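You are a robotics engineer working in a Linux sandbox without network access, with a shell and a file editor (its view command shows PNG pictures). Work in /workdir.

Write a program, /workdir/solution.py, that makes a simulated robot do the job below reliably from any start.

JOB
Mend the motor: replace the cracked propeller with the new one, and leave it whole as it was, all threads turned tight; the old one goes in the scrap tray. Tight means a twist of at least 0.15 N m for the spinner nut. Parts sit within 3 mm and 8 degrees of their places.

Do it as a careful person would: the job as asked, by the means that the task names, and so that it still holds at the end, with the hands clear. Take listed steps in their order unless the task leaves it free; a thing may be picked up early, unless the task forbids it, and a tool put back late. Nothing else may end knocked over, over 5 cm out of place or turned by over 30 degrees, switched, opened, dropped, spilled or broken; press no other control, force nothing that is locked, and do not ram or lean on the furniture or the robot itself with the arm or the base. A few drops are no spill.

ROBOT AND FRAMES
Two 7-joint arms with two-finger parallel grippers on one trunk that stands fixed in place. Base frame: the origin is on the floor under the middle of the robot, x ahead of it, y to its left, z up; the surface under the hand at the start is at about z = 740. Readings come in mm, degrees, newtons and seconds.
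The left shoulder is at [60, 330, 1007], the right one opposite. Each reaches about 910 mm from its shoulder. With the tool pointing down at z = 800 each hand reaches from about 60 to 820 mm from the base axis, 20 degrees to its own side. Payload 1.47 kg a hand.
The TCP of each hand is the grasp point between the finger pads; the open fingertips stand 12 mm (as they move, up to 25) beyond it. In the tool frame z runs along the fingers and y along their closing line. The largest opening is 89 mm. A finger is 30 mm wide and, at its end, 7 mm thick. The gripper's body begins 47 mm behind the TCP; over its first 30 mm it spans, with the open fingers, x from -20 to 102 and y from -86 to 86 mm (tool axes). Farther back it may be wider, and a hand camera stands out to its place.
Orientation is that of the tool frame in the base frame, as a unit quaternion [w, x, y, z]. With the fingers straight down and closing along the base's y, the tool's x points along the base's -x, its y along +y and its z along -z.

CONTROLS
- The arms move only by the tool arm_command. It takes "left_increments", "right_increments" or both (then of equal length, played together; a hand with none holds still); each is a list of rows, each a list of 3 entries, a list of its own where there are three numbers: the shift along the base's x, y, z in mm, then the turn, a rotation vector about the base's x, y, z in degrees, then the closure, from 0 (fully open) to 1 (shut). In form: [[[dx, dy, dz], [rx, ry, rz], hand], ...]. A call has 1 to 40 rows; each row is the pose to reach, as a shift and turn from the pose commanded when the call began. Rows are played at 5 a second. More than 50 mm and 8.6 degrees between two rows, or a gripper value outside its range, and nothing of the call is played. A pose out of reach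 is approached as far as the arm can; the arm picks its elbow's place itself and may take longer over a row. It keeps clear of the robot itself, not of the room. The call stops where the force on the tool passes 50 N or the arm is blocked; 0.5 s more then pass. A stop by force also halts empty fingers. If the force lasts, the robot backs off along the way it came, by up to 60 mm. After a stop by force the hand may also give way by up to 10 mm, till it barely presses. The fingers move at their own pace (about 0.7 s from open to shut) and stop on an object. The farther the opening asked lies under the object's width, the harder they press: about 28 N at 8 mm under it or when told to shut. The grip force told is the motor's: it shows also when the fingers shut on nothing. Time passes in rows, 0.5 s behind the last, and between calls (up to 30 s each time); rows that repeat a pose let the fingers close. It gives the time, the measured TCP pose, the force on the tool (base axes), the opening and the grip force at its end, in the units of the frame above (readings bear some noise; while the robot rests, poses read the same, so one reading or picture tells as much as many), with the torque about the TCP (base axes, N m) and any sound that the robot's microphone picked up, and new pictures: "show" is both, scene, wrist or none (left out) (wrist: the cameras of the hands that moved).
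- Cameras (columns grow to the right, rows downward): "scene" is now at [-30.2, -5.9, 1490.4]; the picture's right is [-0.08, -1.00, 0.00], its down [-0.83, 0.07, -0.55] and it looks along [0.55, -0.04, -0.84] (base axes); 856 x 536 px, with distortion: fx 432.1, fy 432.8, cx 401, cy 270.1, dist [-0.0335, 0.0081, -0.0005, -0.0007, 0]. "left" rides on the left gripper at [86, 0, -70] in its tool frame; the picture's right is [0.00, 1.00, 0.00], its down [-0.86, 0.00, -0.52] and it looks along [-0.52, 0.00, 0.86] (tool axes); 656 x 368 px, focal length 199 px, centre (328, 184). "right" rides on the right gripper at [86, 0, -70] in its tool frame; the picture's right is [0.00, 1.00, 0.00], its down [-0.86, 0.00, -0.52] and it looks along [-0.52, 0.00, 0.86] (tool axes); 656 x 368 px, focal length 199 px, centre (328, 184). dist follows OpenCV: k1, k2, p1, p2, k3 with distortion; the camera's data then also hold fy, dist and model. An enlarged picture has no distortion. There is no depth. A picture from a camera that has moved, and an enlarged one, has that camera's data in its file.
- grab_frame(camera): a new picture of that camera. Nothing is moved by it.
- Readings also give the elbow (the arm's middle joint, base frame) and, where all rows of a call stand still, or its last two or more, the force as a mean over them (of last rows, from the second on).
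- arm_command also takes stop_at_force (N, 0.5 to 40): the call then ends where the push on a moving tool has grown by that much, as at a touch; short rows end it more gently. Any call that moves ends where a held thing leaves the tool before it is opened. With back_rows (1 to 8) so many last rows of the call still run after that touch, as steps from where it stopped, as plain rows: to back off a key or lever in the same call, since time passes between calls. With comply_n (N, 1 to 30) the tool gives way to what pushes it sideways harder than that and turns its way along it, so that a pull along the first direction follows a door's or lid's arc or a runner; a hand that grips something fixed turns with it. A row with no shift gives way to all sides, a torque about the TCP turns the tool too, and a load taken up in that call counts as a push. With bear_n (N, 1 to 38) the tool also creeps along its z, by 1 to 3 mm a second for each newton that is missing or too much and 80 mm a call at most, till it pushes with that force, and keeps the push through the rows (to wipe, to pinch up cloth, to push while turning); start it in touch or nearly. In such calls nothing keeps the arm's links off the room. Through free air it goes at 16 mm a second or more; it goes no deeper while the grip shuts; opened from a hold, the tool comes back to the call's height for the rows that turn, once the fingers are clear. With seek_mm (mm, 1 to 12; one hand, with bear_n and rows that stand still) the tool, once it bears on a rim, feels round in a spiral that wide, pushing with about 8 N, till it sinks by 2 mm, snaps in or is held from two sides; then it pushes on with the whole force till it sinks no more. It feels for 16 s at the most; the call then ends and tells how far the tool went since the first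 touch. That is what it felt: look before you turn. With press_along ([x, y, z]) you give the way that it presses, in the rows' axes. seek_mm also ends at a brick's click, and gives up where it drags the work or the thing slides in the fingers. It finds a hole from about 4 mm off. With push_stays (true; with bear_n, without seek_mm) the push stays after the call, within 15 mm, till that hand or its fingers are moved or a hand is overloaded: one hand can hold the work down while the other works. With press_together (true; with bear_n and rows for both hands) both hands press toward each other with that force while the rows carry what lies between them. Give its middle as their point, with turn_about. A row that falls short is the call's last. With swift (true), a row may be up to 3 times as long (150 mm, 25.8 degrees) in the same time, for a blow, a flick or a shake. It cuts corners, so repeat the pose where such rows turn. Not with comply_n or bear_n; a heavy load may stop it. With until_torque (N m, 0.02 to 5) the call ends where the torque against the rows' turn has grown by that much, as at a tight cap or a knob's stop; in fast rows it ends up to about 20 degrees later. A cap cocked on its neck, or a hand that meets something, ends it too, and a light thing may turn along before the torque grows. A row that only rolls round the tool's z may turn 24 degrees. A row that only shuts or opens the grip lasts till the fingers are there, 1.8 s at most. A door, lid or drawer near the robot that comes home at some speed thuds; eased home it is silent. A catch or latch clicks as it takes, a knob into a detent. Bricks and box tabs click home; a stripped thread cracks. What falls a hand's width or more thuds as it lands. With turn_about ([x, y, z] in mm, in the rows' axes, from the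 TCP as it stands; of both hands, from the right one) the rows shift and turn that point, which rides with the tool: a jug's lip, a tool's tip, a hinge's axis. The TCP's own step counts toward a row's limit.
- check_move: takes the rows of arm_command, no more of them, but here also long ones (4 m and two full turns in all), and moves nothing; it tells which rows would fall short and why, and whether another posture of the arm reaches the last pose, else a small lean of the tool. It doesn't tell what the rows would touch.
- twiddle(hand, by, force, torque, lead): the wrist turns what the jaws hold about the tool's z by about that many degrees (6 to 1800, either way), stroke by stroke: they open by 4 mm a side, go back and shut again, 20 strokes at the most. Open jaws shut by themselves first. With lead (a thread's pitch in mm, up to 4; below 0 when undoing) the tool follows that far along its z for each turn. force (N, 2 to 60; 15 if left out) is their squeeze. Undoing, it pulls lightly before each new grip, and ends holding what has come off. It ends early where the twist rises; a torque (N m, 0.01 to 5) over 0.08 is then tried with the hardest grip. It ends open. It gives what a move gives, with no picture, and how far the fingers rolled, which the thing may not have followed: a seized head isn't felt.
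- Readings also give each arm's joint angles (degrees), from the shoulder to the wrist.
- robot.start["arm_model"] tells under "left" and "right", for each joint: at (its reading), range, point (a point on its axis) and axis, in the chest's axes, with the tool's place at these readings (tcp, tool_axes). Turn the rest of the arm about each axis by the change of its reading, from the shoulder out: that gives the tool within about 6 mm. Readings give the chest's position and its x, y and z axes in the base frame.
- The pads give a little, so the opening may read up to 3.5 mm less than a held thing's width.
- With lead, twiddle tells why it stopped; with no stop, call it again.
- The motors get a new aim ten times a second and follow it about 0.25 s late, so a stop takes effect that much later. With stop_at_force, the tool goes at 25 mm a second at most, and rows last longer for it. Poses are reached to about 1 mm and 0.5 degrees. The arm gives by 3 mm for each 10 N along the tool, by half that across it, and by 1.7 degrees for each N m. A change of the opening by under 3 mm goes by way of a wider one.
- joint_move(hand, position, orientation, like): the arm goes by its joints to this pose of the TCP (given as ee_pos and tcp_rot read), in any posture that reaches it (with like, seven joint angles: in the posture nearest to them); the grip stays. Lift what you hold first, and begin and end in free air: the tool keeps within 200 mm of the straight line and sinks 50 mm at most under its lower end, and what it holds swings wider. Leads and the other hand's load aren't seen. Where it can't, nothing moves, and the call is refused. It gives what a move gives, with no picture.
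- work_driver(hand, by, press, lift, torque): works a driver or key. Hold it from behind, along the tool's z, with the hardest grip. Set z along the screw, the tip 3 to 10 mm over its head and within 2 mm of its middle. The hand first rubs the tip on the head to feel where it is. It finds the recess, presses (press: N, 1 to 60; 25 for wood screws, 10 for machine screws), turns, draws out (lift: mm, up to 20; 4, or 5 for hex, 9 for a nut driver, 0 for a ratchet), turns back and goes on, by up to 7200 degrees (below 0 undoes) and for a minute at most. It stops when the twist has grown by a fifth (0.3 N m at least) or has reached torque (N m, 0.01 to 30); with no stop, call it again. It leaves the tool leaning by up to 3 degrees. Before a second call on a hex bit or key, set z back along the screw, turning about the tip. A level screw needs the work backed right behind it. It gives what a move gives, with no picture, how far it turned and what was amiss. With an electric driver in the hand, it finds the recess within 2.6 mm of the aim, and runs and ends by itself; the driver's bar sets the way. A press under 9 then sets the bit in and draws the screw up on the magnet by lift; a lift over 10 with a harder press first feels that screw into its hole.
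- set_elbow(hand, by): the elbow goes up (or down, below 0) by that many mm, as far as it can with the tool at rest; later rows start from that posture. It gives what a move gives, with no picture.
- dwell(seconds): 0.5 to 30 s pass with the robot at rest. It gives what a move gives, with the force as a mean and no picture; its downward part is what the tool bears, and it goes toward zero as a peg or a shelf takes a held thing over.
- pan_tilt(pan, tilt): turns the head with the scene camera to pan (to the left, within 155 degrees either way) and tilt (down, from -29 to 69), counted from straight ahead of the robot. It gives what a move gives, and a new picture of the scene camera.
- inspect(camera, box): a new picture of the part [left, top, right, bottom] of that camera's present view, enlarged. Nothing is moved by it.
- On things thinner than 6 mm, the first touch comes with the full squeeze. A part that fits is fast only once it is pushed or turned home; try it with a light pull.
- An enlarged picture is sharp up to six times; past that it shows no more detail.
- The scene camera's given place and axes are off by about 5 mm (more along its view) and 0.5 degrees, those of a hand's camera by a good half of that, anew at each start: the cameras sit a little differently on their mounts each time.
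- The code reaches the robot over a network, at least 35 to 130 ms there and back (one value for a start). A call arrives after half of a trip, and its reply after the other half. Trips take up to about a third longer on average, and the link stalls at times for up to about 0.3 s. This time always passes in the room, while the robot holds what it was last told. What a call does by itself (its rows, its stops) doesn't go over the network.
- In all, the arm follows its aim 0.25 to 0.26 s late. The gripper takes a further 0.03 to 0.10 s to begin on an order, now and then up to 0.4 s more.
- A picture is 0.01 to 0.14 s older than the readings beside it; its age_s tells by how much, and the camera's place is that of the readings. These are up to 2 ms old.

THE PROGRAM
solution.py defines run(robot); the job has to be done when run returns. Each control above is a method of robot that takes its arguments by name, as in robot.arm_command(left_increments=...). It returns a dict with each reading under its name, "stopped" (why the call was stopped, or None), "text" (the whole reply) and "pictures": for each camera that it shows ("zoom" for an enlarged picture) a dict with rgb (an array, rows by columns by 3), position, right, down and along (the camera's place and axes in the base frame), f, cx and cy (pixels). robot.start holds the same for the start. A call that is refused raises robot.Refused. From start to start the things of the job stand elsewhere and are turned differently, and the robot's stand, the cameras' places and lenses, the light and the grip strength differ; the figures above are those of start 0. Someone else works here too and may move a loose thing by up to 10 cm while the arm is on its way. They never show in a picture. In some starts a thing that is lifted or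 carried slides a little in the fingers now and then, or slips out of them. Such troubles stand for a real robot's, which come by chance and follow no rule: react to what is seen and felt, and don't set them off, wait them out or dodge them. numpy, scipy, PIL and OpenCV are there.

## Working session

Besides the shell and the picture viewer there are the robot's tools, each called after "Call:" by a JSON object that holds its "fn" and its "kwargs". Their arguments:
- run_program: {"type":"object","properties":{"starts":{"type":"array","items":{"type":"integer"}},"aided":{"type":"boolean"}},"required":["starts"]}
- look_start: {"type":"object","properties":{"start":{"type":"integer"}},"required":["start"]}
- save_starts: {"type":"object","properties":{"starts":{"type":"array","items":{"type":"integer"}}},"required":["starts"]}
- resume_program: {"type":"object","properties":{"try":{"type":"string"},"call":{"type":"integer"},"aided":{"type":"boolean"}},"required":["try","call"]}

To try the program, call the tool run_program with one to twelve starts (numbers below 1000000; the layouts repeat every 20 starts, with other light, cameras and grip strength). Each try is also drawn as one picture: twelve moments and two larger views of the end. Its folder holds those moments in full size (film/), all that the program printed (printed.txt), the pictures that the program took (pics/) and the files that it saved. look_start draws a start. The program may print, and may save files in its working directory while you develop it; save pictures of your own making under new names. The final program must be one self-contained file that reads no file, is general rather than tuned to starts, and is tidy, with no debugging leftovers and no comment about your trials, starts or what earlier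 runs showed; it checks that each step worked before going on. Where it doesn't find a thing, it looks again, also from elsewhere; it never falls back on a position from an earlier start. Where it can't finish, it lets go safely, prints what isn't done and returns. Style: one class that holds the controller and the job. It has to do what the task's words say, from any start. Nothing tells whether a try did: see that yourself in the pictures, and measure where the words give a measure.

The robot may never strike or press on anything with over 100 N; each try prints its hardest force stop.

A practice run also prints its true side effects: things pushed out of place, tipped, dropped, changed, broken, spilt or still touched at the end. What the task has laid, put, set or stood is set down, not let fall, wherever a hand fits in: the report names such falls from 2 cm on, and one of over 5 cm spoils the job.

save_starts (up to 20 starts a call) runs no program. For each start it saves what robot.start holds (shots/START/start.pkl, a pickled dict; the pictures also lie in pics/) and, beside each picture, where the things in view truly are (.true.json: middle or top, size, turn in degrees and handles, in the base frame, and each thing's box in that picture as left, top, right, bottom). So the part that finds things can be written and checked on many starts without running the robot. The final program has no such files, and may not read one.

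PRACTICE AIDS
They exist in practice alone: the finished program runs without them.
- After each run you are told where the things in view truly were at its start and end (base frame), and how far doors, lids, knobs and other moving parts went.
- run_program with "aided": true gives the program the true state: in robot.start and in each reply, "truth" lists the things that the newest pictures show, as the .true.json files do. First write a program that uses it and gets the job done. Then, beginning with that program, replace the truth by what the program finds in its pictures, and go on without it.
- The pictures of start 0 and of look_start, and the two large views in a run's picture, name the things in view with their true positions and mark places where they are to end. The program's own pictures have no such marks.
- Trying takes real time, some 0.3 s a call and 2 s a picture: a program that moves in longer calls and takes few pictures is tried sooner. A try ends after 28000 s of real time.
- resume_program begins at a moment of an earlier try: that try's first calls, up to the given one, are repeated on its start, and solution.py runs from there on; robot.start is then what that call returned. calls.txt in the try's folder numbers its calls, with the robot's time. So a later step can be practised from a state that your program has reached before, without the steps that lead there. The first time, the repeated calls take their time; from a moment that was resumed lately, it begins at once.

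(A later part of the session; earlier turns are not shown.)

```bash
cd /workdir && sed -n 420,800p core.py
```

```text
        if camera != "scene":
            turned = self.axes @ view["axes"].T
            view = dict(view, position=self.tcp + turned @ (view["position"] - view["tcp"]),
                        **{name: turned @ view[name] for name in ("right", "down", "along")})
        rim = np.atleast_2d(points)[:, None] + margin * self.rays(np.arange(0, 360, 45))
        pixels = self.project(view, rim).reshape(-1, 2)
        size = np.array(view["rgb"].shape[1::-1])
        box = np.append(np.clip(pixels.min(0), 0, size - 40), np.clip(pixels.max(0), 40, size))
        reply = self.call("inspect", camera=camera, box=[int(edge) for edge in box])
        return self.develop(camera, reply["pictures"]["zoom"])

    @staticmethod
    def colours(image):
        """Masks of the colours that the things of the job and their surroundings have."""
        r, g, b = np.moveaxis(image, -1, 0)
        high, low = image.max(-1), image.min(-1)
        warm, hue = r - b > 0.4 * r + 0.04, (g - b) / np.maximum(r - b, 0.01)
        neutral = high - low < 0.16 * high + 0.02
        paper = (r > 1.075 * b) & (r < 1.3 * b) & (g > 0.75)
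        return {"orange": warm & (hue > 0.18) & (hue < 0.5), "red": warm & (hue <= 0.18),
                "blue": b > 1.16 * r + 0.03, "grey": neutral & (g > 0.33) & (g < 0.66),
                "paper": paper, "table": neutral & ~paper & (g > 0.66) & (g < 1.35),
                "hidden": high < 0.3}

    # ------------------------------------------------------------------ finding things

    def match(self, view, thing, centre, reach, yaws=range(0, 180, 4), newcomer=False):
        """The pose of a flat thing within reach of a centre, at the centre's z, or None.

        For a newcomer, what had its colour from the first does not count.
        """
        colour, outline, least = SHAPES[thing]
        step, size = max(1.5, reach / 150), np.linalg.norm(outline[-1]) + 12
        points = self.grid(centre, reach + size, step)
        masks = self.colours(self.sample(view, points))
        inner = (masks[colour] + 0.4 * masks["hidden"]).astype(np.float32)
        if newcomer:
            before = self.colours(self.sample(self.background, points))
            inner *= 1 - 0.5 * ndimage.binary_dilation(before[colour] | before["hidden"], iterations=2)
        outer = inner + ndimage.binary_opening(masks["paper"], iterations=round(5 / step))
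        near = np.linalg.norm(points - centre[:3], axis=-1) <= reach
        best = (least, None)
        for yaw in yaws:
            x, y, _ = np.abs(np.moveaxis(self.grid(np.zeros(3), size, step) @ self.turn(yaw), -1, 0))
            beyond = np.maximum(x - outline[-1, 0], y - np.interp(x, *outline.T))
            inside, band = np.float32(beyond <= 0), np.float32((beyond > 1) & (beyond < 9))
            score = near * (cv2.filter2D(inner, -1, inside / inside.sum())
                            - cv2.filter2D(outer, -1, band / band.sum()))
            index = np.unravel_index(score.argmax(), score.shape)
            if score[index] > best[0]:
                best = (score[index], np.append(points[index], yaw))
        return best[1]

    def fit_blades(self, view, pose):
        """The exact pose of the new propeller from the edges of its blades, or None."""
        radii = np.arange(24, 86, 2.0)
        slope = np.gradient(np.interp(radii, *BLADE.T), radii)
        edge = np.vstack([np.c_[radii, np.interp(radii, *BLADE.T)], np.c_[np.full(6, 88), np.linspace(0, 1.5, 6)]])
        normal = np.vstack([np.c_[-slope, np.ones_like(slope)], np.tile([1, 0], (6, 1))])
        normal /= np.linalg.norm(normal, axis=1, keepdims=True)
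        edge, normal = self.mirrored(edge), self.mirrored(normal)
        orange = cv2.GaussianBlur(view["image"][..., 1] - view["image"][..., 2], (0, 0), 0.7)
        eye = view["position"]
        for span in (7.0, 4.0, 2.5):
            ticks = np.arange(-span, span + 0.1, 0.25)
            lines = (edge[:, None] + ticks[:, None] * normal[:, None]) @ self.turn(pose[3]).T + pose[:3]
            profiles = ndimage.gaussian_filter1d(self.sample(view, lines, orange), 2, axis=1, mode="nearest")
            fall = np.maximum(-np.gradient(profiles, axis=1), 0)
            clear = fall.sum(1) > 0.08
            if clear.mean() < 0.5:
                return None
            weights = fall[clear] ** 3
            found = np.einsum("ij,ijk->ik", weights / weights.sum(1, keepdims=True), lines[clear])

            def misfit(trial):
                level = eye + (found - eye) * (trial[2] - eye[2]) / (found[0, 2] - eye[2])
                local = (level - trial[:3]) @ self.turn(trial[3])
                return ((local - edge[clear]) * normal[clear]).sum(1) - trial[4]

            fit = least_squares(misfit, np.append(pose, 0), loss="soft_l1", f_scale=0.3)
            pose = fit.x[:4]
        return pose if np.median(np.abs(fit.fun)) < 0.6 and abs(fit.x[4]) < 1.2 else None

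    def grey_detail(self, view, points):
        """How much fine shading in plain grey a picture shows on a grid of 2 mm."""
        blur = ndimage.gaussian_filter
        image = self.sample(view, points)
        high, low = image.max(-1), image.min(-1)
        plain = np.float32((high > 0.38) & (high - low < 0.25 * high))
        light = np.log(image.mean(-1) + 0.05)
        ground = blur(light * plain, 5) / (blur(plain, 5) + 1e-3)
        detail = np.minimum(np.abs(blur(light, 0.7) - ground), 0.2) * ndimage.minimum_filter(plain, 3)
        return blur(detail, 4) - 0.15 * blur(1 - plain, 3)

    def find_nut(self, view, centre, reach):
        """The pose of the nut within reach of a centre, or None.

        It is as grey as the table, so the centre and each spot of new shading are looked at closely.
        """
        points = self.grid(self.at(centre, 8), reach, 2)
        known = ndimage.maximum_filter(self.grey_detail(self.background, points), 9)
        news = self.grey_detail(view, points) - np.maximum(known, 0)
        peaks = (news == ndimage.maximum_filter(news, 15)) & (news > 0.01)
        peaks[peaks] = self.ground.query(points[peaks, :2])[0] < 15
        merit = news[peaks] - 0.05 * np.linalg.norm(points[peaks] - self.at(centre, 8), axis=1) / reach
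        for spot in [centre, *points[peaks][np.argsort(-merit)[:8]]]:
            pose = self.fit_nut(spot, view["camera"])
            if pose is not None:
                return pose
        return None

    @staticmethod
    def nut_surface(along, toward, height, angle):
        """Points about the nut's middle, and the way out from its axis at each.

        The angle, in radians, counts from the side that faces an eye.
        """
        side = np.cross(along, toward) / np.linalg.norm(np.cross(along, toward))
        outward = np.cos(angle) * np.cross(side, along) + np.sin(angle) * side
        return (height - NUT_HEIGHT / 2) * along + np.interp(height, *NUT_PROFILE.T) * outward, outward

    def nut_edges(self, along, toward):
        """Points about the nut's middle at which an eye sees edges, and the edges' directions."""
        half, facing = np.radians(np.arange(-85, 86, 10)), along @ toward
        # Height, angle, and direction: along the axis, outward, round.
        edges = [(z, angle, 1, 0, 0) for z in (2.5, 5.75, 9) for angle in np.radians(np.arange(-70, 71, 10))]
        edges += [(z, angle, 0, 0, 1) for z in (0, NUT_BAND) for angle in half]
        if facing < 0:
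            edges += [(0, angle + np.pi, 0, 0, 1) for angle in half]
        for z in np.arange(1, 30, 1.5):
            slope = np.diff(np.interp([z - 1, z + 1], *NUT_PROFILE.T))[0] / 2 * (z > NUT_BAND + 1)
            cosine = slope * facing / np.sqrt(1 - facing ** 2)
            if abs(cosine) < 1:
                edges += [(z, way * np.arccos(cosine), 1, slope, 0) for way in (1, -1)]
        z, angle, axial, radial, circular = np.array(edges).T[..., None]
        points, outward = self.nut_surface(along, toward, z, angle)
        return points, axial * along + radial * outward + circular * np.cross(along, outward)

    def shows_nut(self, view, pose):
        """True if a nut in this pose has a shiny dome, and a band whose shading repeats flute by flute."""
        along, toward = self.nut_axis(*pose[3:]), view["position"] - pose[:3]
        angles = np.radians(np.arange(-54, 55))[:, None]
        band, dome = (self.sample(view, pose[:3] + self.nut_surface(along, toward, heights[:, None, None], angles)[0])
                      for heights in (np.arange(2.5, 9.1, 0.5), np.arange(14.0, 27.0)))
        dark, bright = np.percentile(dome.mean(-1), [20, 80])
        if bright < min(0.72, dark + 0.08):
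            return False
        light = np.log(band.mean(-1) + 0.05).mean(0)
        ripple = ndimage.gaussian_filter1d(light, 1.2) - ndimage.gaussian_filter1d(light, 4)
        early, late = ripple[:-FLUTE], ripple[FLUTE:]
        return early @ late > 0.45 * np.linalg.norm(early) * np.linalg.norm(late) + 1e-4

    def fit_nut(self, spot, camera=None):
        """The exact pose of the nut, standing or lying near a spot, from its knurl and outline, or None."""
        view = self.look_closely(self.at(spot, 12), 45, camera)
        scale = view["f"] / ((self.at(spot, 12) - view["position"]) @ view["along"])
        light = np.log(view["image"].mean(-1) + 0.05)
        fine = ndimage.gaussian_filter(light, 0.25 * scale) - ndimage.gaussian_filter(light, 0.6 * scale)
        dy, dx = np.gradient(fine * scale)
        grain = np.dstack([dy * dy - dx * dx, -2 * dx * dy]) / (dx * dx + dy * dy + 0.02 ** 2)[..., None]

        def best_pose(near, reach, step, headings, tilt):
            field = cv2.GaussianBlur(np.float32(grain), (0, 0), (0.15 + 0.55 * step) * scale)
            middle = self.at(near, LYING_HEIGHT if tilt else NUT_HEIGHT / 2)
            places = self.grid(middle, reach, step).reshape(-1, 3)
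            places[:, 2] += self.floor(places)
            toward = (view["position"] - middle) / np.linalg.norm(view["position"] - middle)
            trials = []
            for heading in headings:
                points, directions = self.nut_edges(self.nut_axis(heading, tilt), toward)
                run = self.project(view, middle + points + directions) - self.project(view, middle + points)
                expected = self.rays(2 * np.degrees(np.arctan2(run[:, 1], run[:, 0])))[:, :2]
                scores = (self.sample(view, places[:, None] + points, field) * expected).sum(-1).mean(-1)
                trials.append((scores.max(), np.append(places[scores.argmax()], [heading, tilt])))
            return max(trials, key=lambda trial: trial[0])

        _, upright = best_pose(spot, 24, 1, [0], 0)
        _, fallen = best_pose(spot, 24, 1, range(0, 360, 12), LYING_TILT)
        fits = [best_pose(upright, 1.5, 0.25, [0], 0),
                best_pose(fallen, 1.5, 0.25, fallen[3] + np.arange(-9, 10, 3), LYING_TILT)]
        for score, pose in sorted(fits, key=lambda fit: 0.05 * (fit[1][4] > 0) - fit[0]):
            if score > 0.22 and self.shows_nut(view, pose):
                return pose
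        return None

    def find_screws(self, view, plate):
        """Pairs of a screw's number and its pixel, for the screws of the plate that show whole."""
        step = 0.3
        points = self.grid(plate, 80, step)
        image = cv2.GaussianBlur(self.sample(view, points), (0, 0), 1)
        blue = self.colours(image)["blue"]
        radius = np.linalg.norm(self.grid(np.zeros(3), 7.5, step), axis=-1)
        ring, core = np.float32((radius > 5.7) & (radius <= 7.5)), np.float32(radius <= 3)
        labels, count = ndimage.label(
            (cv2.filter2D(np.float32(blue), -1, ring / ring.sum()) > 0.9)
            & (cv2.filter2D(np.float32(~blue & (image[..., 0] > 0.55)), -1, core / core.sum()) > 0.75))
        expected = SCREWS @ self.turn(plate[3]).T + plate[:3]
        found = []
        for label in range(1, count + 1):
            head = points[labels == label].mean(0)
            window = np.linalg.norm(points - head, axis=-1) < 10
            spots, red = points[window], image[window, 0]
            for _ in range(2):
                away = np.linalg.norm(spots - head, axis=-1)
                dark, bright = np.median(red[(away > 6) & (away < 7.5)]), np.median(red[away < 4])
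                weights = np.clip(2.5 * (red - dark) / (bright - dark) - 0.5, 0, 1) * (away < 6)
                head = weights @ spots / weights.sum()
            misses = np.linalg.norm(expected - head, axis=1)
            if misses.min() < 20:
                found.append((misses.argmin(), self.project(view, head)))
        return found

    def find(self, view, thing, centre, reach):
        """The pose of a thing on the table within reach of a centre, or None."""
        if thing == "nut":
            return self.find_nut(view, centre, reach)
        height = {"stand": PLATE_TOP, "tray": TRAY_RIM}.get(thing, HUB_HALF_HEIGHT)
        return self.match(view, thing, self.at(centre, height), reach, newcomer=thing == "cracked propeller")

    def search_table(self, things):
        """Look for things all over the table, turning the head if need be."""
        missing = list(things)
        for pan in (None, 0, 25, -25):
            if pan is not None:
                self.call("pan_tilt", pan=pan, tilt=55)
            view = self.look("scene")
            for thing in list(missing):
                pose = self.find(view, thing, TABLE_MIDDLE, 420)
                if pose is not None:
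                    self.seen[thing] = pose
                    missing.remove(thing)
            if not missing:
                return
        raise RuntimeError("not found: " + ", ".join(missing))

    def search_again(self, thing):
        """Look for a thing that is not where it was: from higher up, from over the motor, and with the head."""
        for place, yaw in ((self.seen[thing], self.yaw), (self.axis, self.side * 90), (self.axis, self.side * 270)):
            self.travel(place, TRAVEL, yaw, FULL_OPENING)
            pose = self.find(self.look(), thing, place, 200)
            if pose is not None:
                self.seen[thing] = pose
                return
        self.park()
        self.search_table([thing])

    def sight(self, thing, opening):
        """Bring the hand over a thing on the table, wherever it lies by now; gives its pose and the grip's yaw."""
        for _ in range(6):
            guess = self.seen[thing]
            self.choose_hand(guess)
            yaw = self.grip_for_nut(guess)[0] if thing == "nut" else self.yaw_for_long_thing(guess)
            self.travel(guess, LOOK, yaw, opening)
            pose = self.find(self.look(), thing, guess, 130)
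            if pose is None:
                self.search_again(thing)
                continue
            self.seen[thing] = pose
            swing = 0 if thing == "nut" else self.blade_angle(pose[3] - yaw)
            if np.linalg.norm(pose[:2] - guess[:2]) < 15 and abs(swing) < 10:
                return pose, yaw + swing
        raise RuntimeError("the %s is not found" % thing)

    # ------------------------------------------------------------------ room on the table

    def outline(self, thing, pose):
        """Points all round a flat thing."""
        corners = SHAPES[thing][1]
        quarter = np.linspace(corners, np.vstack([corners[1:], corners[-1] * [1, 0]]), 24).reshape(-1, 2)
        return (self.mirrored(quarter) @ self.turn(pose[3]).T + pose[:3])[:, :2]

    def outlines(self):
        """Those of the blades on the motor, the tray and the new propeller, unless that is held."""
        loose = [thing for thing in ("tray", "new propeller") if thing != self.held]
        return [self.outline("new propeller", np.append(self.axis, self.blade_yaw)),
                *(self.outline(thing, self.seen[thing]) for thing in loose)]

    def map_clutter(self):
        """Note what stands round the things of the job or is off the table, and where a loose thing can lie."""
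        points = self.grid(self.at(self.axis, 0), 400, 2)
        away = np.linalg.norm(points - self.at(self.axis, 0), axis=-1)
        bare = self.colours(self.sample(self.background, points))["table"]
        labels, _ = ndimage.label(ndimage.binary_opening(ndimage.median_filter(bare, 3), iterations=2))
        free = labels == np.bincount(labels[(labels > 0) & (away < 160)], minlength=1).argmax()
        self.ground = cKDTree(points[ndimage.binary_fill_holes(free | (away < 70))][::3, :2])
        self.clutter = points[~free & (self.floor(points) == 0)][::3, :2]
        for outline, margin in zip(self.outlines(), (65, 30, 20)):
            self.clutter = self.clutter[cKDTree(outline).query(self.clutter)[0] > margin]

    def floor(self, points):
        """The height of what a loose thing rests on at points: the stand's plate, the tray or the table."""
        height = 0.0
        for thing, top in (("stand", PLATE_TOP), ("tray", TRAY_FLOOR)):
            pose, corner = self.seen[thing], SHAPES[thing][1][-1]
            local = np.abs((points[..., :3] - pose[:3]) @ self.turn(pose[3]))[..., :2]
            height = np.where((local < corner).all(-1), top, height)
        return height

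    def clearance(self, points):
        """How far points lie from the clutter, the tray's rim and the propellers' blades."""
        return cKDTree(np.vstack([self.clutter, *self.outlines()])).query(points[..., :2])[0]

    def clears_motor(self, place, yaw):
        """How far the gripper's body keeps from the shaft, up to 20 mm, in a grip at the table."""
        x, y, _ = (self.axis - place[:3]) @ self.tool_axes(yaw, 0)
        return min(max(x - 110, -25 - x, abs(y) - 75), 20)

    def yaw_for_long_thing(self, pose):
        """The yaw for a grip across something on the table, from the end that leaves the hand room."""
        yaws = [self.yaw_along(pose, pose[3], near) for near in (0, 180)]
        return max(yaws, key=lambda yaw: min(self.clears_motor(pose, yaw), 0))

    def grip_for_nut(self, pose):
        """The grip from above that leaves most room: its yaw, and a shift along the fingers' width."""
        lying = len(pose) > 4 and pose[4] > 0
        yaws = [self.yaw_along(pose, line, near) for line in range(0, 180, 10) for near in (0, 180)]
        grips = [(yaw, shift * self.rays(yaw)) for yaw in yaws for shift in (0, -8, 8)]
        jaws = self.mirrored(np.array([[x, y] for x in (3, 9, 15) for y in range(3, 34, 6)]))
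        room = self.clearance(np.array([jaws @ self.turn(yaw).T + shift for yaw, shift in grips]) + pose[:3])
        liking = [max(self.clears_motor(pose, yaw), -10) / 4 - abs(self.side * yaw - 90) / 60 - 4 * shift.any()
                  + 3 * lying * np.cos(np.radians(2 * (yaw - pose[3]))) for yaw, shift in grips]
        return grips[np.argmax(liking - 60 * np.maximum(8 - room, 0).mean(1))]

    def free_spot(self, direction, span):
        """A place near the motor with room round a line through it, which covers this span along a direction."""
        spots = self.grid(self.axis, 260, 10).reshape(-1, 3)
        ticks = np.linspace(*span, 9)
        lines = spots[:, None] + np.outer(ticks, self.rays(direction))
        room = (self.clearance(lines) + 0.25 * np.abs(ticks)).min(1)
        away = np.linalg.norm(spots - self.axis, axis=1)
        merit = (np.minimum(room, 60) - 100 * self.floor(spots) - 0.08 * away - np.maximum(100 - away, 0)
                 - 0.3 * np.maximum(spots[:, 0] - self.axis[0], 0)
                 - 0.3 * np.maximum(-self.side * spots[:, 1] - 60, 0)
                 - np.maximum(330 - self.reach(lines, -self.side).min(1), 0)
                 - np.maximum(np.abs(self.reach(spots, self.side) - 460) - 160, 0))
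        return spots[merit.argmax()]

    # ------------------------------------------------------------------ handling

    def set_aside(self, length=0, pitch=0):
        """Set what is held down on a spot of the table that is free over a length along the blades' line.

        A leaning hand leans across the arm's plane, which keeps wrist and forearm off the table.
        An early touch means that something is in the way, unless the thing has slid down in the
        fingers: then they have closed further, or it touches as early at the next spot.
        """
        nut = self.held == "nut"
        half = max(length / 2, 0 if nut else 80)
        expected = self.table + TABLE_GRIP + 5
        for _ in range(3):
            if pitch:
                yaw = self.side * (265 - self.bearing(self.axis))
                spot = self.free_spot(yaw, (0, 110))
            else:
                spot = self.free_spot(self.blade_yaw, (-half, half))
                yaw = self.yaw_along(spot, self.blade_yaw, self.side * 90 if nut else self.yaw)
            self.carry(spot, yaw)
            self.move(self.at(spot, SKIM), yaw, pitch, step=15, hold=1)
            self.lower(TABLE_GRIP - 12, force=3 if nut else 7, step=2)
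            if self.tcp[2] < expected + 2 or not self.grips(self.held):
                break
            expected = self.tcp[2]
            self.clutter = np.vstack([self.clutter, spot[:2]])
        self.release()

    def stand_nut_up(self, pose):
        """Take the lying nut slantwise from its tip's side, swing the hand over and set it down on its base.

        False if there is no room for that or the grip fails.
        """
        band = pose[:3] - (NUT_HEIGHT - NUT_BAND) / 2 * self.nut_axis(*pose[3:])
        yaw = self.yaw_along(pose, pose[3], pose[3] + 180)
        room = self.clearance(band + np.outer(np.arange(0, 101, 20), self.rays(pose[3]))).min()
        if np.cos(np.radians(yaw - pose[3])) > 0 or room < 30 or self.floor(band):
            return False
        goal = band + self.tool_axes(yaw, PICK_PITCH) @ [7, 0, -18]
        self.travel(goal, LOOK, yaw, NUT_WIDTH + 16)
        if not self.grasp("nut", goal, yaw, PICK_PITCH):
            return False
        self.move(self.at(goal, SKIM), yaw, hold=0)
        self.set_aside(pitch=STAND_PITCH)
```

```bash
cd /workdir && sed -n 800,1140p core.py
```

```text
        self.set_aside(pitch=STAND_PITCH)
        return True

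    def fetch_nut(self, pose):
        """Take the nut from above in whatever way there is room for, and put it on a free spot."""
        yaw, shift = self.grip_for_nut(pose)
        goal = self.at(pose[:3] - 4 * self.nut_axis(*pose[3:]) + shift, self.floor(pose) + TABLE_GRIP + 1)
        self.travel(goal, LOOK, yaw, NUT_WIDTH + 18)
        if self.grasp("nut", goal, yaw, slack=9):
            self.set_aside(length=200)
        else:
            fingers = goal + np.outer([-28, 28], self.rays(yaw + 90))
            self.clutter = np.vstack([self.clutter, fingers[:, :2]])

    def pick_from_table(self, thing):
        """Pick a thing up from where it lies, with a last look from close by."""
        nut = thing == "nut"
        for _ in range(6):
            pose, yaw = self.sight(thing, NUT_WIDTH + 18 if nut else HUB_WIDTH + 11)
            if nut and (pose[4] or self.floor(pose) or self.grip_for_nut(pose)[1].any()):
                if not (pose[4] and self.stand_nut_up(pose)):
                    self.fetch_nut(pose)
                continue
            self.move(self.at(pose, LOOK - 15), yaw, hold=0)
            self.lower(TABLE_GRIP + 50, force=5, step=5)
            self.move(hold=2)
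            pose = self.fit_nut(pose) if nut else self.find(self.look(), thing, pose, 15)
            if pose is None or nut and pose[4]:
                continue
            self.seen[thing] = pose
            if self.grasp(thing, self.at(pose, TABLE_GRIP), yaw if nut else yaw + self.blade_angle(pose[3] - yaw)):
                return
        raise RuntimeError("the %s could not be picked up" % thing)

    def surround_nut(self, height, yaw):
        """Bring the open fingers round the nut on the shaft."""
        self.travel(self.axis, LOOK, yaw, NUT_WIDTH + 16)
        if self.lower(height + NUT_GRIP + 3, force=5, step=4):
            raise RuntimeError("something is in the fingers' way at the nut")
        self.settle(self.at(self.axis, height + NUT_GRIP), yaw)

    def unscrew_nut(self, height):
        """Turn the nut off its thread; ends holding it."""
        yaw = 30 if self.hand == "left" else -200
        self.seen["nut"] = np.append(self.axis, 0)
        self.surround_nut(height, yaw)
        for _ in range(5):
            stop = self.twiddle(-900, force=25, torque=0.5)
            if self.grips("nut"):
                self.held = "nut"
                return
            if "nothing" in stop:
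                break
            self.settle(self.at(self.axis, min(self.tcp[2] - self.table, THREAD_START + NUT_GRIP)), yaw)
        raise RuntimeError("the nut did not come off in the fingers")

    def start_nut(self, yaw):
        """Feel the nut, just gripped on the table, on to the shaft's end; the fingers stay shut on it."""
        start = THREAD_START + self.tcp[2] - self.table
        self.carry(self.axis, yaw)
        if not self.grips("nut") or self.lower(start + 9, step=3):
            raise RuntimeError("the nut has slid in the fingers")
        for _ in range(2):
            self.settle(self.at(self.axis, start + 9), yaw)
            self.lower(start - 6, step=1)
            self.move(bear_n=8, seek_mm=4)
            if self.tcp[2] < self.table + start + 3:
                self.seen["nut"], self.held = np.append(self.axis, 0), None
                return
            self.rise(start + 9, step=5)
        raise RuntimeError("the nut does not go on the shaft")

    def tighten_nut(self, yaw):
        """Turn the nut home; True once the wrist has felt it come tight."""
        for torque in (TIGHT, TIGHT, TIGHT, JUST_TIGHT):
            if "torque asked" in self.twiddle(1080, force=20, torque=torque):
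                return True
            self.settle(self.at(self.axis, max(self.tcp[2] - self.table, NUT_SEAT + NUT_GRIP)), yaw)
        return False

    def thread_new_propeller(self):
        """Take the new propeller from the table and slide it down the shaft."""
        thing = "new propeller"
        self.pick_from_table(thing)
        yaw = self.yaw_along(self.axis, self.blade_yaw, self.yaw)
        home = HUB_SEAT + HUB_GRIP
        hover = SHAFT_TOP + HUB_HALF_HEIGHT + HUB_GRIP + 6
        self.carry(self.axis, yaw)
        self.move(self.at(self.axis, hover), yaw)
        for _ in range(3):
            for _ in range(4):
                hub = self.tcp - HUB_GRIP * UP
                view = self.look_closely(hub + np.outer([-88, 88], self.rays(self.yaw)), 25)
                pose = self.match(view, thing, hub, 12, self.yaw + np.arange(-16, 17, 2))
                pose = None if pose is None else self.fit_blades(view, pose)
                if pose is None or abs(hub[2] - pose[2]) > 7:
                    raise RuntimeError("the new propeller sits askew in the fingers")
                miss, twist = self.axis[:2] - pose[:2], self.blade_angle(self.blade_yaw - pose[3])
                if np.linalg.norm(miss) < 0.6 and abs(twist) < 1.5:
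                    break
                self.move(self.at(self.aim[0][:2] + miss, hover), self.yaw + twist)
            self.lower(home - 8)
            if self.tcp[2] > self.table + home + 1.2:
                self.move(bear_n=9, seek_mm=4)
            if self.tcp[2] < self.table + home + 8:
                self.release()
                return
            self.move(self.at(self.aim[0], hover), step=8)
        raise RuntimeError("the new propeller does not go on the shaft")

    def look_at_shaft(self, thing):
        """A view from above the shaft, and the pose of this propeller if it is on it."""
        self.travel(self.axis, LOOK, self.yaw_along(self.axis, self.blade_yaw), HUB_WIDTH + 14)
        view = self.look()
        return view, self.match(view, thing, self.at(self.axis, HUB_SEAT), 8)

    def new_propeller_error(self):
        """How far the new propeller stands above its seat and is turned, or None if it is not on the shaft."""
        view, pose = self.look_at_shaft("new propeller")
        pose = None if pose is None else self.fit_blades(view, pose)
        if pose is None or np.linalg.norm(pose[:2] - self.axis[:2]) > 3:
            return None
        return pose[2] - self.table - HUB_SEAT, self.blade_angle(pose[3] - self.blade_yaw)

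    # ------------------------------------------------------------------ the steps

    def survey(self):
        """Clear the view, find the things and take the hand that reaches them best."""
        for hand in ("left", "right"):
            self.use(hand)
            self.park()
        self.search_table(["stand", "tray", "new propeller"])
        self.background = self.last_view["scene"]
        places = np.array(list(self.seen.values()))
        self.use("left" if self.reach(places, 1).max() < self.reach(places, -1).max() else "right")

    def view_stand(self):
        """The stand's rough pose, and enlarged views of it from several sides."""
        self.travel(self.seen["stand"], TRAVEL, self.side * 90, FULL_OPENING)
        first = self.look()
        plate = self.find(first, "stand", self.seen["stand"], 60)
        if plate is None:
            self.park()
            self.search_table(["stand"])
            raise RuntimeError("the hand's camera did not see the stand")
        lens, ahead = first["axes"].T @ (first["position"] - first["tcp"]), first["axes"].T @ first["along"]
        views = []
        for yaw, pitch, distance, aside in STAND_VIEWS:
            sight = Rotation.from_euler("y", aside, degrees=True).apply(ahead)
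            place = plate[:3] - self.tool_axes(self.side * yaw, pitch) @ (distance * sight + lens)
            place[2] = max(place[2], self.table + 135)
            self.move(self.within_reach(place), self.side * yaw, pitch, hold=3)
            views.append(self.look_closely(SCREWS @ self.turn(plate[3]).T + plate[:3], 30))
        self.move(self.at(plate, TRAVEL), self.yaw, hold=0)
        return plate, views

    def locate_motor(self):
        """Find the shaft, and with it the hand camera's true place, from the plate's screws."""
        self.mount, self.shift[self.hand], self.calibrated = np.zeros(6), np.zeros(3), None
        plate, views = self.view_stand()
        sightings = [(view, *screw) for view in views for screw in self.find_screws(view, plate)]
        if len(sightings) < 12:
            raise RuntimeError("too few of the stand's screws are seen")

        def misfit(trial):
            screws = SCREWS @ self.turn(trial[9]).T + trial[6:9]
            return np.concatenate([(self.project(self.remount(view, trial[:6]), screws[number]) - pixel)
                                   * 2500 / view["f"] for view, number, pixel in sightings]
                                  + [trial[:3] / 4, trial[3:6] / 0.4])

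        fit = least_squares(misfit, np.append(np.zeros(6), plate), loss="soft_l1")
        if np.median(np.abs(fit.fun)) > 3:
            raise RuntimeError("the views of the stand do not agree")
        self.mount, plate = fit.x[:6], fit.x[6:]
        ends = [plate[:3] + way * SHAFT_OFFSET * self.rays(plate[3]) for way in (1, -1)]
        bell = BELL_RADIUS * self.rays(np.arange(0, 360, 5)[None]) + (BELL_TOP - PLATE_TOP) * UP
        shaft = max(ends, key=lambda end: sum(
            self.colours(self.sample(self.remount(view, self.mount), end + bell))["red"].sum() for view in views))
        # The camera rides on the tool, so what its given places do not turn with the tool is an error of theirs.
        rows = [np.c_[view["axes"], np.eye(3)] for view in views] + [np.c_[np.zeros((3, 3)), np.eye(3) / 4]]
        gaps = [view["position"] - view["tcp"] for view in views] + [np.zeros(3)]
        self.shift[self.hand] = np.linalg.lstsq(np.vstack(rows), np.concatenate(gaps), rcond=None)[0][3:]
        self.axis, self.blade_yaw = shaft - self.shift[self.hand], plate[3]
        if self.clutter is None:
            self.table = self.axis[2] - PLATE_TOP
            error = (self.seen["stand"][:3] - plate[:3]) * [1, 1, 0]
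            self.shift["scene"] += error
            self.background["position"] -= error
            for pose in self.seen.values():
                pose[:3] -= error
            self.map_clutter()
        self.calibrated = self.hand

    def remove_nut(self):
        self.choose_hand()
        height = self.feel_nut()
        if "nut" not in self.seen:
            if height is None or abs(height - NUT_SEAT) > 2.5:
                self.calibrated = self.clutter = None
                raise RuntimeError("the nut is not felt where it is seen")
            self.table, height = self.table + height - NUT_SEAT, NUT_SEAT
        if height is None:
            self.pick_from_table("nut")
        else:
            self.unscrew_nut(height)
        self.set_aside()

    def scrap_old_propeller(self):
        thing = "cracked propeller"
        self.choose_hand(self.seen["tray"])
        _, pose = self.look_at_shaft(thing)
        if pose is not None:
            yaw = self.yaw_along(self.axis, pose[3], self.yaw)
            if not self.grasp(thing, self.at(self.axis, HUB_SEAT + HUB_GRIP), yaw):
                raise RuntimeError("the cracked propeller is not gripped")
        elif thing in self.seen:
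            self.pick_from_table(thing)
        else:
            raise RuntimeError("the cracked propeller is not seen on the shaft")
        for _ in range(4):
            guess = self.seen["tray"]
            self.carry(guess, self.yaw_along(guess, guess[3]))
            tray = self.find(self.look(), "tray", guess, 130)
            if tray is None:
                self.set_aside()
                self.park()
                self.search_table(["tray"])
                raise RuntimeError("the tray was not where it had been")
            self.seen["tray"] = tray
            if np.linalg.norm(tray[:2] - guess[:2]) < 10 and abs(self.blade_angle(tray[3] - guess[3])) < 9:
                break
        rest = TRAY_FLOOR + TABLE_GRIP
        self.move(self.at(self.aim[0], TRAY_RIM + rest + 5), step=18, hold=1)
        self.lower(rest - 12, force=7)
        if self.tcp[2] > self.table + rest + 10:
            raise RuntimeError("the cracked propeller does not reach the tray's floor")
        self.release()
        self.move(hold=2)
        view = self.look()
        tray = self.find(view, "tray", tray, 130)
        if tray is None or self.match(view, thing, self.at(tray, TRAY_FLOOR + HUB_HALF_HEIGHT), 28) is None:
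            raise RuntimeError("the cracked propeller is not seen in the tray")

    def fit_new_propeller(self):
        self.choose_hand(self.seen["new propeller"])
        for _ in range(5):
            error = self.new_propeller_error()
            if error is None:
                self.thread_new_propeller()
                continue
            lift, twist = error
            if lift < 2 and abs(twist) < 3:
                return
            yaw = self.yaw_along(self.axis, self.blade_yaw + twist, self.yaw)
            if self.grasp("new propeller", self.at(self.axis, HUB_SEAT + max(lift, 0) + HUB_GRIP), yaw):
                self.move(self.aim[0], yaw - twist)
                self.move(bear_n=6)
                self.release()
        raise RuntimeError("the new propeller does not sit straight")

    def refit_nut(self):
        self.choose_hand()
        height = self.feel_nut()
        if height is None:
            self.fit_new_propeller()
            self.pick_from_table("nut")
        yaw = 200 if self.hand == "left" else -40
        if height is None:
            self.start_nut(yaw)
        else:
            self.surround_nut(height, yaw)
        tight = self.tighten_nut(yaw)
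        self.move(opening=NUT_WIDTH + 14)
        height, error = self.feel_nut(), self.new_propeller_error()
        if not tight or height is None or height > NUT_SEAT + 0.8:
            fault = "the nut did not come home tight"
        elif error is None or abs(error[1]) > 6:
            fault = "the new propeller has turned"
        else:
            return
        self.remove_nut()
        raise RuntimeError(fault)

    # ------------------------------------------------------------------ the job

    def clear_hand(self):
        """After a setback: set down what is held, open the fingers and withdraw."""
        try:
            if self.held:
                self.set_aside()
            self.move(opening=min(FULL_OPENING, max(self.opening + 10, 40)), hold=3)
            self.park()
        except (RuntimeError, self.robot.Refused) as trouble:
            print("While letting go:", trouble)

    def attempt(self, step):
        for _ in range(8):
            try:
                step()
                return True
            except (RuntimeError, self.robot.Refused) as trouble:
                print("Setback:", trouble)
                self.clear_hand()
        return False

    def run(self):
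        steps = [("finding the things", self.survey),
                 ("locating the motor", self.locate_motor),
                 ("taking the nut off", self.remove_nut),
                 ("scrapping the cracked propeller", self.scrap_old_propeller),
                 ("fitting the new propeller", self.fit_new_propeller),
                 ("screwing the nut on tight", self.refit_nut)]
        while steps and self.attempt(steps[0][1]):
            steps.pop(0)
        self.attempt(self.park)
        print("Not done: " + "; ".join(name for name, _ in steps) if steps else "The motor is mended.")


def run(robot):
    PropellerJob(robot).run()
```

```bash
cd /workdir && cat dev_wrap.py build.py place.py drops.py ev.sh short.sh ex.py off.py; ls runs runs/025* | head -60
```

```text
import pickle, time
LOG=open('log.txt','w')
np.set_printoptions(suppress=True,linewidth=200,precision=2)
def log(*a): _print(*a,file=LOG,flush=True)
_print=print
def print(*a): _print(*a); log('PRINT',*a)
NAMES={'nut':'spinner nut','tray':'scrap tray','stand':'spinner nut'}
class Dev(PropellerJob):
    n=0; k=0; truth={}; tag=''
    def call(s,control,**a):
        s.k+=1
        try: r=super().call(control,**a)
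        except s.robot.Refused as e: log('REFUSED',control,e); raise
        for o in r.get('truth') or []: s.truth[o['name']]=o
        if control in('grab_frame','inspect'): return r
        h=s.hand; y,t=s.attitude(s.axes)
        ex=[l[:420] for l in r['text'].split('\n') if l and not l.startswith(('left_','right_','t:','chest','head pan','truth')) and 'joints allow' not in l]
        log('#%d'%s.k,control if control!='arm_command' else 'mv',{k:v for k,v in a.items() if 'incr' not in k and k not in('hand','position','orientation','like')} or '',h[0],r.get('t'),s.tcp,'y%.1f'%y,t[:2].round(1),'F',r.get(h+'_wrist_force'),'Tz',r.get(h+'_torque',[0]*3)[2],'o',s.opening,r.get(h+'_gripper_force'),'j7',s.state[h+'_joint angles'][6],ex or '')
        return r
    def develop(s,cam,p):
        s.n+=1; q=dict(p); q['png']=cv2.imencode('.png',q.pop('rgb')[:,:,::-1])[1]
        q.update(truth={o['name']:o for o in s.state.get('truth') or []},hand=s.hand,cam=cam,tcp=s.tcp,R=s.axes,mount=s.mount,shift=s.shift[cam].copy(),white=None if cam not in s.white else s.white[cam].copy(),opening=s.opening)
        pickle.dump(q,open('d%03d_%s.pkl'%(s.n,s.tag+('_scene' if cam=='scene' else '')),'wb'))
        log('  pic',s.n,cam,p['rgb'].shape[:2],p['f'])
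        return super().develop(cam,p)
    def cmp(s,what,thing,q):
        t=s.truth.get(NAMES.get(thing,thing))
        log('  SEE',what,thing,q,'%.2f'%getattr(s,'score',0),'' if t is None else ('truth',t['centre'],t['yaw'],t['tilt']),'' if t is None or q is None else 'ERR %s %.1f'%((q[:3]-t['centre']).round(1),s.blade_angle(q[3]-t['yaw']))); return q
    def match(s,v,thing,*a,**k): return s.cmp('match',thing,super().match(v,thing,*a,**k))
    def fit_blades(s,v,p): q=s.cmp('fit','new propeller',super().fit_blades(v,p)); log('     q',np.array(getattr(s,'fit',0))); return q
    def fit_nut(s,*a): q=super().fit_nut(*a); return s.cmp('fit(%s lie %.2f kn %s at %s)'%(''.join(x[0] for x in a[1:]),s.other,s.kn,np.round(a[0][:2])),'nut',q)
    def attempt(s,step):
        s.tag=step.__name__; log('STEP',s.tag); ok=super().attempt(step)
        return ok
    def locate_motor(s):
        super().locate_motor(); log('AXIS',s.hand,s.axis,s.blade_yaw,s.table,s.mount,s.shift[s.hand],s.shift['scene'])
def run(robot):
    j=Dev(robot); j.run(); j.call('grab_frame',camera='scene')
    log('END',[(n,t['centre'],t['yaw'],t['tilt']) for n,t in j.truth.items() if n in('spinner nut','new propeller','cracked propeller','scrap tray')])
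import sys
src=open('core.py').read()
def rep(a,b):
    global src
    assert a in src,a; src=src.replace(a,b)
rep("        return best[1]","        self.score=best[0]; return best[1]")
rep("        for score, pose in sorted(fits","        self.score=fits[0][0]; self.other=fits[1][0]; self.kn=[]\n        for score, pose in sorted(fits")
rep("        return early @ late >","        self.kn.append(round(float(early@late/(np.linalg.norm(early)*np.linalg.norm(late)+1e-9)),2))\n        return early @ late >")
rep("        return pose if np.median","        self.fit=(np.median(np.abs(fit.fun)),fit.x[4],clear.mean())\n        return pose if np.median")
open('solution.py','w').write(src+open('dev_wrap.py').read()+''.join(open(f).read() for f in sys.argv[1:]))

CASES=[(-27,40,0,0),(-70,-107,180,55),(-30,-150,180,55),(-30,-143,90,0),(-24,82,0,0),(-52,0,180,55),(-50,20,90,55),(31,-25,0,0),None,(-30,-92,180,55),(-100,-110,90,55),(-26,35,90,45)]
class Placer(Dev):
    done=()
    def carry(s,place,yaw):
        if s.held=='nut' and s.tag not in s.done and abs(s.opening-25.5)<2:
            s.done+=(s.tag,)
            k=(ORDER.get((round(s.axis[0]/5)*5,round(s.axis[1]/5)*5),0)+6*(len(s.done)-1))%len(CASES); c=CASES[k]
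            if c is None:
                p=s.seen['new propeller']; T=p[:3]+40*s.rays(p[3])+26*s.rays(p[3]+90); line,pitch=p[3]+90,0
                if len(s.done)>1: T=s.axis+[-20,-100,0]; line=0
            else: T=s.axis+[c[0],c[1],0]; line,pitch=c[2:]
            y=s.yaw_along(T,line,line)
            s.rise(CARRY,step=8); s.move(s.at(T,CARRY),y,0,step=25); s.move(s.at(T,CARRY),y,pitch)
            s.lower(52 if pitch else 28,force=3,step=4)
            s.seen['nut'],s.held=np.append(s.tcp,0),None
            s.move(opening=34,hold=5); log('DROP case',k,c,s.tcp); s.rise(LOOK)
            raise RuntimeError('placed')
        return super().carry(place,yaw)
ORDER={(465,-20):0,(465,-70):1,(465,80):2,(515,-20):3,(515,-70):4,(415,-20):5,(465,30):6,(515,-120):7,(565,30):8,(415,-120):9,(515,30):10,(515,80):11}
def run(robot):
    j=Placer(robot); j.run(); j.call('grab_frame',camera='scene')
    log('END',[(n,t['centre'],t['yaw'],t['tilt']) for n,t in j.truth.items() if n in('spinner nut','new propeller','cracked propeller','scrap tray')])

class Dropper(Dev):
    """injects: drops (open the fingers in mid-carry) and slides (regrip the standing nut higher up)"""
    rng=None
    def call(s,control,**a):
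        key=s.hand+'_increments'
        if s.rng is None:
            s.rng=np.random.default_rng(int(abs(s.state['left_ee_pos'][0]*1000+s.robot.start['pictures']['scene']['position'][0]*1000)))
            s.todo=dict(PLAN)
        if control=='arm_command' and s.held and len(a)==1:
            rows=a[key]; shift=np.array(rows[-1][0]); level=abs(s.attitude(s.axes)[1]).max()<10
            if s.held=='nut' and s.todo.get('slide',0)>0 and level and s.tcp[2]<769 and shift[2]>20 and len(rows)<20 and s.tag=='refit_nut':
                s.todo['slide']-=1; d=float(s.rng.choice([4,7,10,13,15])); z=[0,0,0]
                a[key]=[[z,z,0.62]]*4+[[[0,0,d],z,0.62]]*4+[[[0,0,d],z,1.0]]*5+[r for r in rows if r[0][2]>d]
                r=super().call(control,**a); log('DROP slide',d); return r
            if s.todo.get(s.held,0)>0 and np.linalg.norm(shift[:2])>15 and s.rng.random()<PROB and level and len(rows)>3:
                k=int(s.rng.integers(2,min(len(rows),28)))
                if np.abs(rows[k-1][1][:2]).max()<10 and s.tcp[2]+rows[k-1][0][2]>LOW and (s.held=='nut' or np.linalg.norm((s.tcp+rows[k-1][0]-s.axis)[:2])>25):
                    s.todo[s.held]-=1; p=rows[k-1]
                    a[key]=rows[:k]+[[p[0],p[1],0.5]]*6+[[p[0],p[1],1.0]]*6
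                    r=super().call(control,**a); r['stopped']='dropped'; log('DROP',s.held,s.tcp,'axis',s.axis[:2].round()); return r
        return super().call(control,**a)
PLAN={'nut':3}; PROB=0.8; LOW=780
def run(robot):
    j=Dropper(robot); j.run(); j.call('grab_frame',camera='scene')
    log('END',[(n,t['centre'],t['yaw'],t['tilt']) for n,t in j.truth.items() if n in('spinner nut','new propeller','cracked propeller','scrap tray')])
#!/bin/bash
grep -E "DROP|PRINT|SEE fit\(|AXIS|joint_move|pan_tilt${2:+|$2}" runs/$1/log.txt | sed -E "s/  SEE //; s/'truth', //; s/ +/ /g; s/\.0([],])/\1/g; s/ F .* o / o /" | cut -c1-${3:-150}
#!/bin/bash
grep -v " pic " | sed -E "s/ +/ /g; s/'truth', //; s/\.0([],])/\1/g; s/stopped in row ([0-9]+) \((right|left) hand\): the force on the tool changed by as much as was asked.*/FORCE/; s/ Tz [-0-9.]+//; s/ j7 [-0-9.]+//; s/'stop_at_force'/sf/" | cut -c1-${1:-170}
import sys,pickle,cv2,glob,numpy as np
def load(f):
    q=pickle.load(open(f,'rb')); q['rgb']=cv2.imdecode(q['png'],1)[:,:,::-1].copy(); return q
def sheet(ims,cols,out,scale=1.0):
    ims=[cv2.resize(i,None,fx=scale,fy=scale,interpolation=cv2.INTER_AREA) for i in ims]
    H=max(i.shape[0] for i in ims); W=max(i.shape[1] for i in ims); M=np.zeros((-(-len(ims)//cols)*H,cols*W,3),np.uint8)
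    for k,i in enumerate(ims): M[k//cols*H:k//cols*H+i.shape[0],k%cols*W:k%cols*W+i.shape[1]]=i
    cv2.imwrite(out,M[:,:,::-1])
if __name__=='__main__':
    ims=[]
    for f in sys.argv[4:]:
        i=load(f)['rgb']; i=cv2.resize(i,(656,int(656*i.shape[0]/i.shape[1])),interpolation=cv2.INTER_AREA); cv2.putText(i,f[5:-4],(4,16),0,0.6,(255,255,0),2); ims.append(i)
    sheet(ims,int(sys.argv[2]),sys.argv[1],float(sys.argv[3]))
import pickle,json,glob,time,re,numpy as np,cv2,importlib,sys
from ex import load,sheet
np.set_printoptions(suppress=True,linewidth=200,precision=2)
src=open('core.py').read()
src=src.replace("        return best[1]","        self.score=best[0]; return best[1]")
exec(src)
class Fake:
    def __init__(s,start): s.start=start
S0=pickle.load(open('shots/0/start.pkl','rb'))
def job():
    j=PropellerJob(Fake(S0)); j.seen={"stand":np.array([0,900,748,0.]),"tray":np.array([0,900,748,0.])}; return j
def view(j,p,cam):
    if 'tcp' in p:
        j.state[j.hand+'_ee_pos']=p['tcp']; q=Rotation.from_matrix(p['R']).as_quat(); j.state[j.hand+'_tcp_rot']=[q[3],*q[:3]]
    return j.develop(cam,p)
def load_view(f,j=None):
    p=load(f); j=j or job(); j.use(p['hand']); j.mount=p['mount']; j.shift[p['cam']]=p['shift']
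    if p.get('white') is not None: j.white[p['cam']]=p['white'].copy()
    return j,view(j,p,p['cam']),p
def replay(run):
    """yield (file, job, view, p) for all pictures of a run in order, keeping the white balance"""
    j=job()
    for f in sorted(glob.glob(run+'/d[0-9]*.pkl')):
        try: j,v,p=load_view(f,j)
        except Exception as e: print(f,'ERR',repr(e)); continue
        yield f,j,v,p
def centre_spot(v,z=752):
    h,w=v['rgb'].shape[:2]
    d=v['along']+v['right']*(w/2-v['cx'])/v['f']+v['down']*(h/2-v['cy'])/v['f']
    return v['position']+d*(z-v['position'][2])/d[2]
runs:
002_start4
003_start4
004_start4
005_start4
006_start4
007_start4
008_start4
009_start4
010_start4
011_start13
011_start7
012_start13
012_start7
013_start0
013_start1
013_start2
013_start3
013_start5
013_start6
013_start7
013_start8
013_start9
014_start10
014_start11
014_start16
015_start100
015_start101
015_start102
015_start103
015_start104
015_start105
015_start106
015_start107
015_start108
015_start109
015_start110
015_start112
016_start112
017_start112
018_start120
018_start121
018_start125
018_start127
018_start128
018_start133
018_start134
018_start137
018_start138
018_start139
019_start104
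019_start139
019_start141
019_start147
019_start154
019_start156
020_start200
020_start201
020_start202
020_start203
```

```bash
cd /workdir && ls -d runs/025*; grep -n -i -E "force on the tool passed|50 N|stopped in row" runs/025_start242/log.txt | grep -v "changed by as much" | cut -c1-500
```

```text
runs/025_start240
runs/025_start241
runs/025_start242
runs/025_start243
runs/025_start244
runs/025_start246
runs/025_start247
runs/025_start248
runs/025_start249
runs/025_start251
runs/025_start255
runs/025_start259
296:#242 mv  l 632.7 [433.4 -13.3 815. ] y79.0 [3.1 0.5] F [-0.4, -0.4, 0.6] Tz 0.02 o 25.8 27.5 j7 -42.8 ['stops so far: 1, the hardest at 67 N', 'stopped in row 5 (left hand): the force on the tool passed its limit at 67 N (the readings are from after the stop); the commanded pose is now the measured one']
297:PRINT Setback: the arm stopped short: stopped in row 5 (left hand): the force on the tool passed its limit at 67 N (the readings are from after the stop); the commanded pose is now the measured one
349:#289 mv {'bear_n': 8, 'seek_mm': 4} l 719.7 [464.7  80.3 838.4] y201.3 [0.4 0.7] F [0.5, -0.3, 0.6] Tz 0.0 o 25.3 27.7 j7 61.0 ['the left tool went since the first touch: [-0.1, 0.2, -1.1]', 'stops so far: 1, the hardest at 67 N', 'stopped in row 3 (left hand): it sank and bears again, or is held from two sides; the commanded pose is now the measured one']
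```

```bash
cd /workdir && ./ev.sh 025_start242 "STEP" 170 | head -50
```

```text
STEP survey
#2 joint_move l 3.9 [ 330.3 579.8 1110.1] y129.8 [0. 0.] o 88.5 0.1 j7 -92.3 
#4 joint_move r 7.9 [ 330.7 -579.4 1109.7] y-129.9 [ 0. -0.3] o 88.9 0.1 j7 -92.0 
STEP locate_motor
AXIS left [464.78 80.05 747.5 ] 90.109025403959 739.3018654780461 [-3.16 3.64 2.64 0.04 -0.12 -0.17] [-0.24 0.81 0.5 ] [-1.72 -1.26 0. ]
STEP remove_nut
DROP case 2 (-30, -150, 180, 55) [433.6 -70.7 791.3]
PRINT Setback: placed
#51 joint_move l 262.3 [ 329.8 579.9 1109.8] y130.3 [-0.1 0.3] o 44.0 0.0 j7 -92.2 
fit(l lie 0.67 kn [0.83] at [434. -71.]) nut [426.85 -60.45 756.2 174. 104. ] 0.19 ([427, -60, 756], -98, 101) ERR [-0.1 -0.5 0.2] -88.0
fit(l lie 0.58 kn [0.76] at [365. 99.]) nut [362.85 106.6 752.2 174. 104. ] 0.12 ([363, 107, 752], -100, 101) ERR [-0.1 -0.4 0.2] -86.0
fit(l lie 0.28 kn [0.88] at [365. 80.]) nut [374.05 89.8 755.5 0. 0. ] 0.42 ([374, 90, 755], 160, 0) ERR [ 0.1 -0.2 0.5] 20.0
fit( lie 0.33 kn [0.83] at [374. 90.]) nut [374.05 90.55 755.5 0. 0. ] 0.44 ([374, 90, 755], 160, 0) ERR [0.1 0.5 0.5] 20.0
STEP scrap_old_propeller
STEP fit_new_propeller
STEP refit_nut
fit(l lie 0.28 kn [0.88] at [365. 79.]) nut [365.65 79.15 755.5 0. 0. ] 0.40 ([365, 79, 755], 160, 0) ERR [0.6 0.2 0.5] 20.0
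fit( lie 0.34 kn [0.86] at [366. 79.]) nut [365.15 79.4 755.5 0. 0. ] 0.43 ([365, 79, 755], 160, 0) ERR [0.1 0.4 0.5] 20.0
DROP case 8 None [445.4 -20.3 782.2]
PRINT Setback: placed
#193 joint_move l 540.4 [ 330.1 580. 1109.3] y129.9 [ 0.1 -0.2] o 44.1 0.0 j7 -92.0 
fit(l lie 0.34 kn [0.38, -0.11] at [444. -20.]) nut None 0.40 ([445, -25, 755], 75, 0) 
fit(l lie 0.26 kn [-0.11, -0.03] at [386. -90.]) nut None 0.24 ([445, -25, 755], 75, 0) 
fit(l lie 0.32 kn [0.37, -0.21] at [442. -12.]) nut None 0.40 ([445, -25, 755], 75, 0) 
fit(l lie 0.33 kn [] at [410. 72.]) nut None 0.42 ([445, -25, 755], 75, 0) 
fit(l lie 0.17 kn [] at [ 574. -136.]) nut None 0.09 ([445, -25, 755], 75, 0) 
fit(l lie 0.38 kn [] at [410. 110.]) nut None 0.40 ([445, -25, 755], 75, 0) 
fit(l lie 0.34 kn [] at [358. 74.]) nut None 0.29 ([445, -25, 755], 75, 0) 
fit(l lie 0.30 kn [0.86] at [444. -20.]) nut [445.8 -25.15 755.5 0. 0. ] 0.40 ([445, -25, 755], 75, 0) ERR [ 0.8 -0.1 0.5] -75.0
fit(l lie 0.33 kn [0.41, -0] at [446. -25.]) nut None 0.41 ([445, -25, 755], 75, 0) 
fit(l lie 0.28 kn [-0.05] at [388. -91.]) nut None 0.13 ([445, -25, 755], 75, 0) 
fit(l lie 0.33 kn [0.49] at [444. -13.]) nut [445.8 -24.4 755.5 0. 0. ] 0.42 ([445, -25, 755], 75, 0) ERR [0.8 0.6 0.5] -75.0
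PRINT Setback: the arm stopped short: stopped in row 5 (left hand): the force on the tool passed its limit at 67 N (the readings are from after the stop); the commanded p
#251 joint_move l 650.2 [ 329.3 581.1 1110. ] y129.9 [0. 0.3] o 49.9 0.0 j7 -92.4 ['stops so far: 1, the hardest at 67 N']
fit(l lie 0.30 kn [0.83] at [365. 80.]) nut [365.8 72.35 755.5 0. 0. ] 0.41 ([365, 72, 755], 85, 0) ERR [0.8 0.3 0.5] -85.0
fit( lie 0.34 kn [0.82] at [366. 72.]) nut [365.3 72.35 755.5 0. 0. ] 0.43 ([365, 72, 755], 85, 0) ERR [0.3 0.3 0.5] -85.0
STEP park
#308 joint_move l 879.1 [ 328.8 580.8 1110.7] y129.9 [0.2 0.2] o 34.4 0.1 j7 -92.4 ['stops so far: 1, the hardest at 67 N']
PRINT The motor is mended.
```

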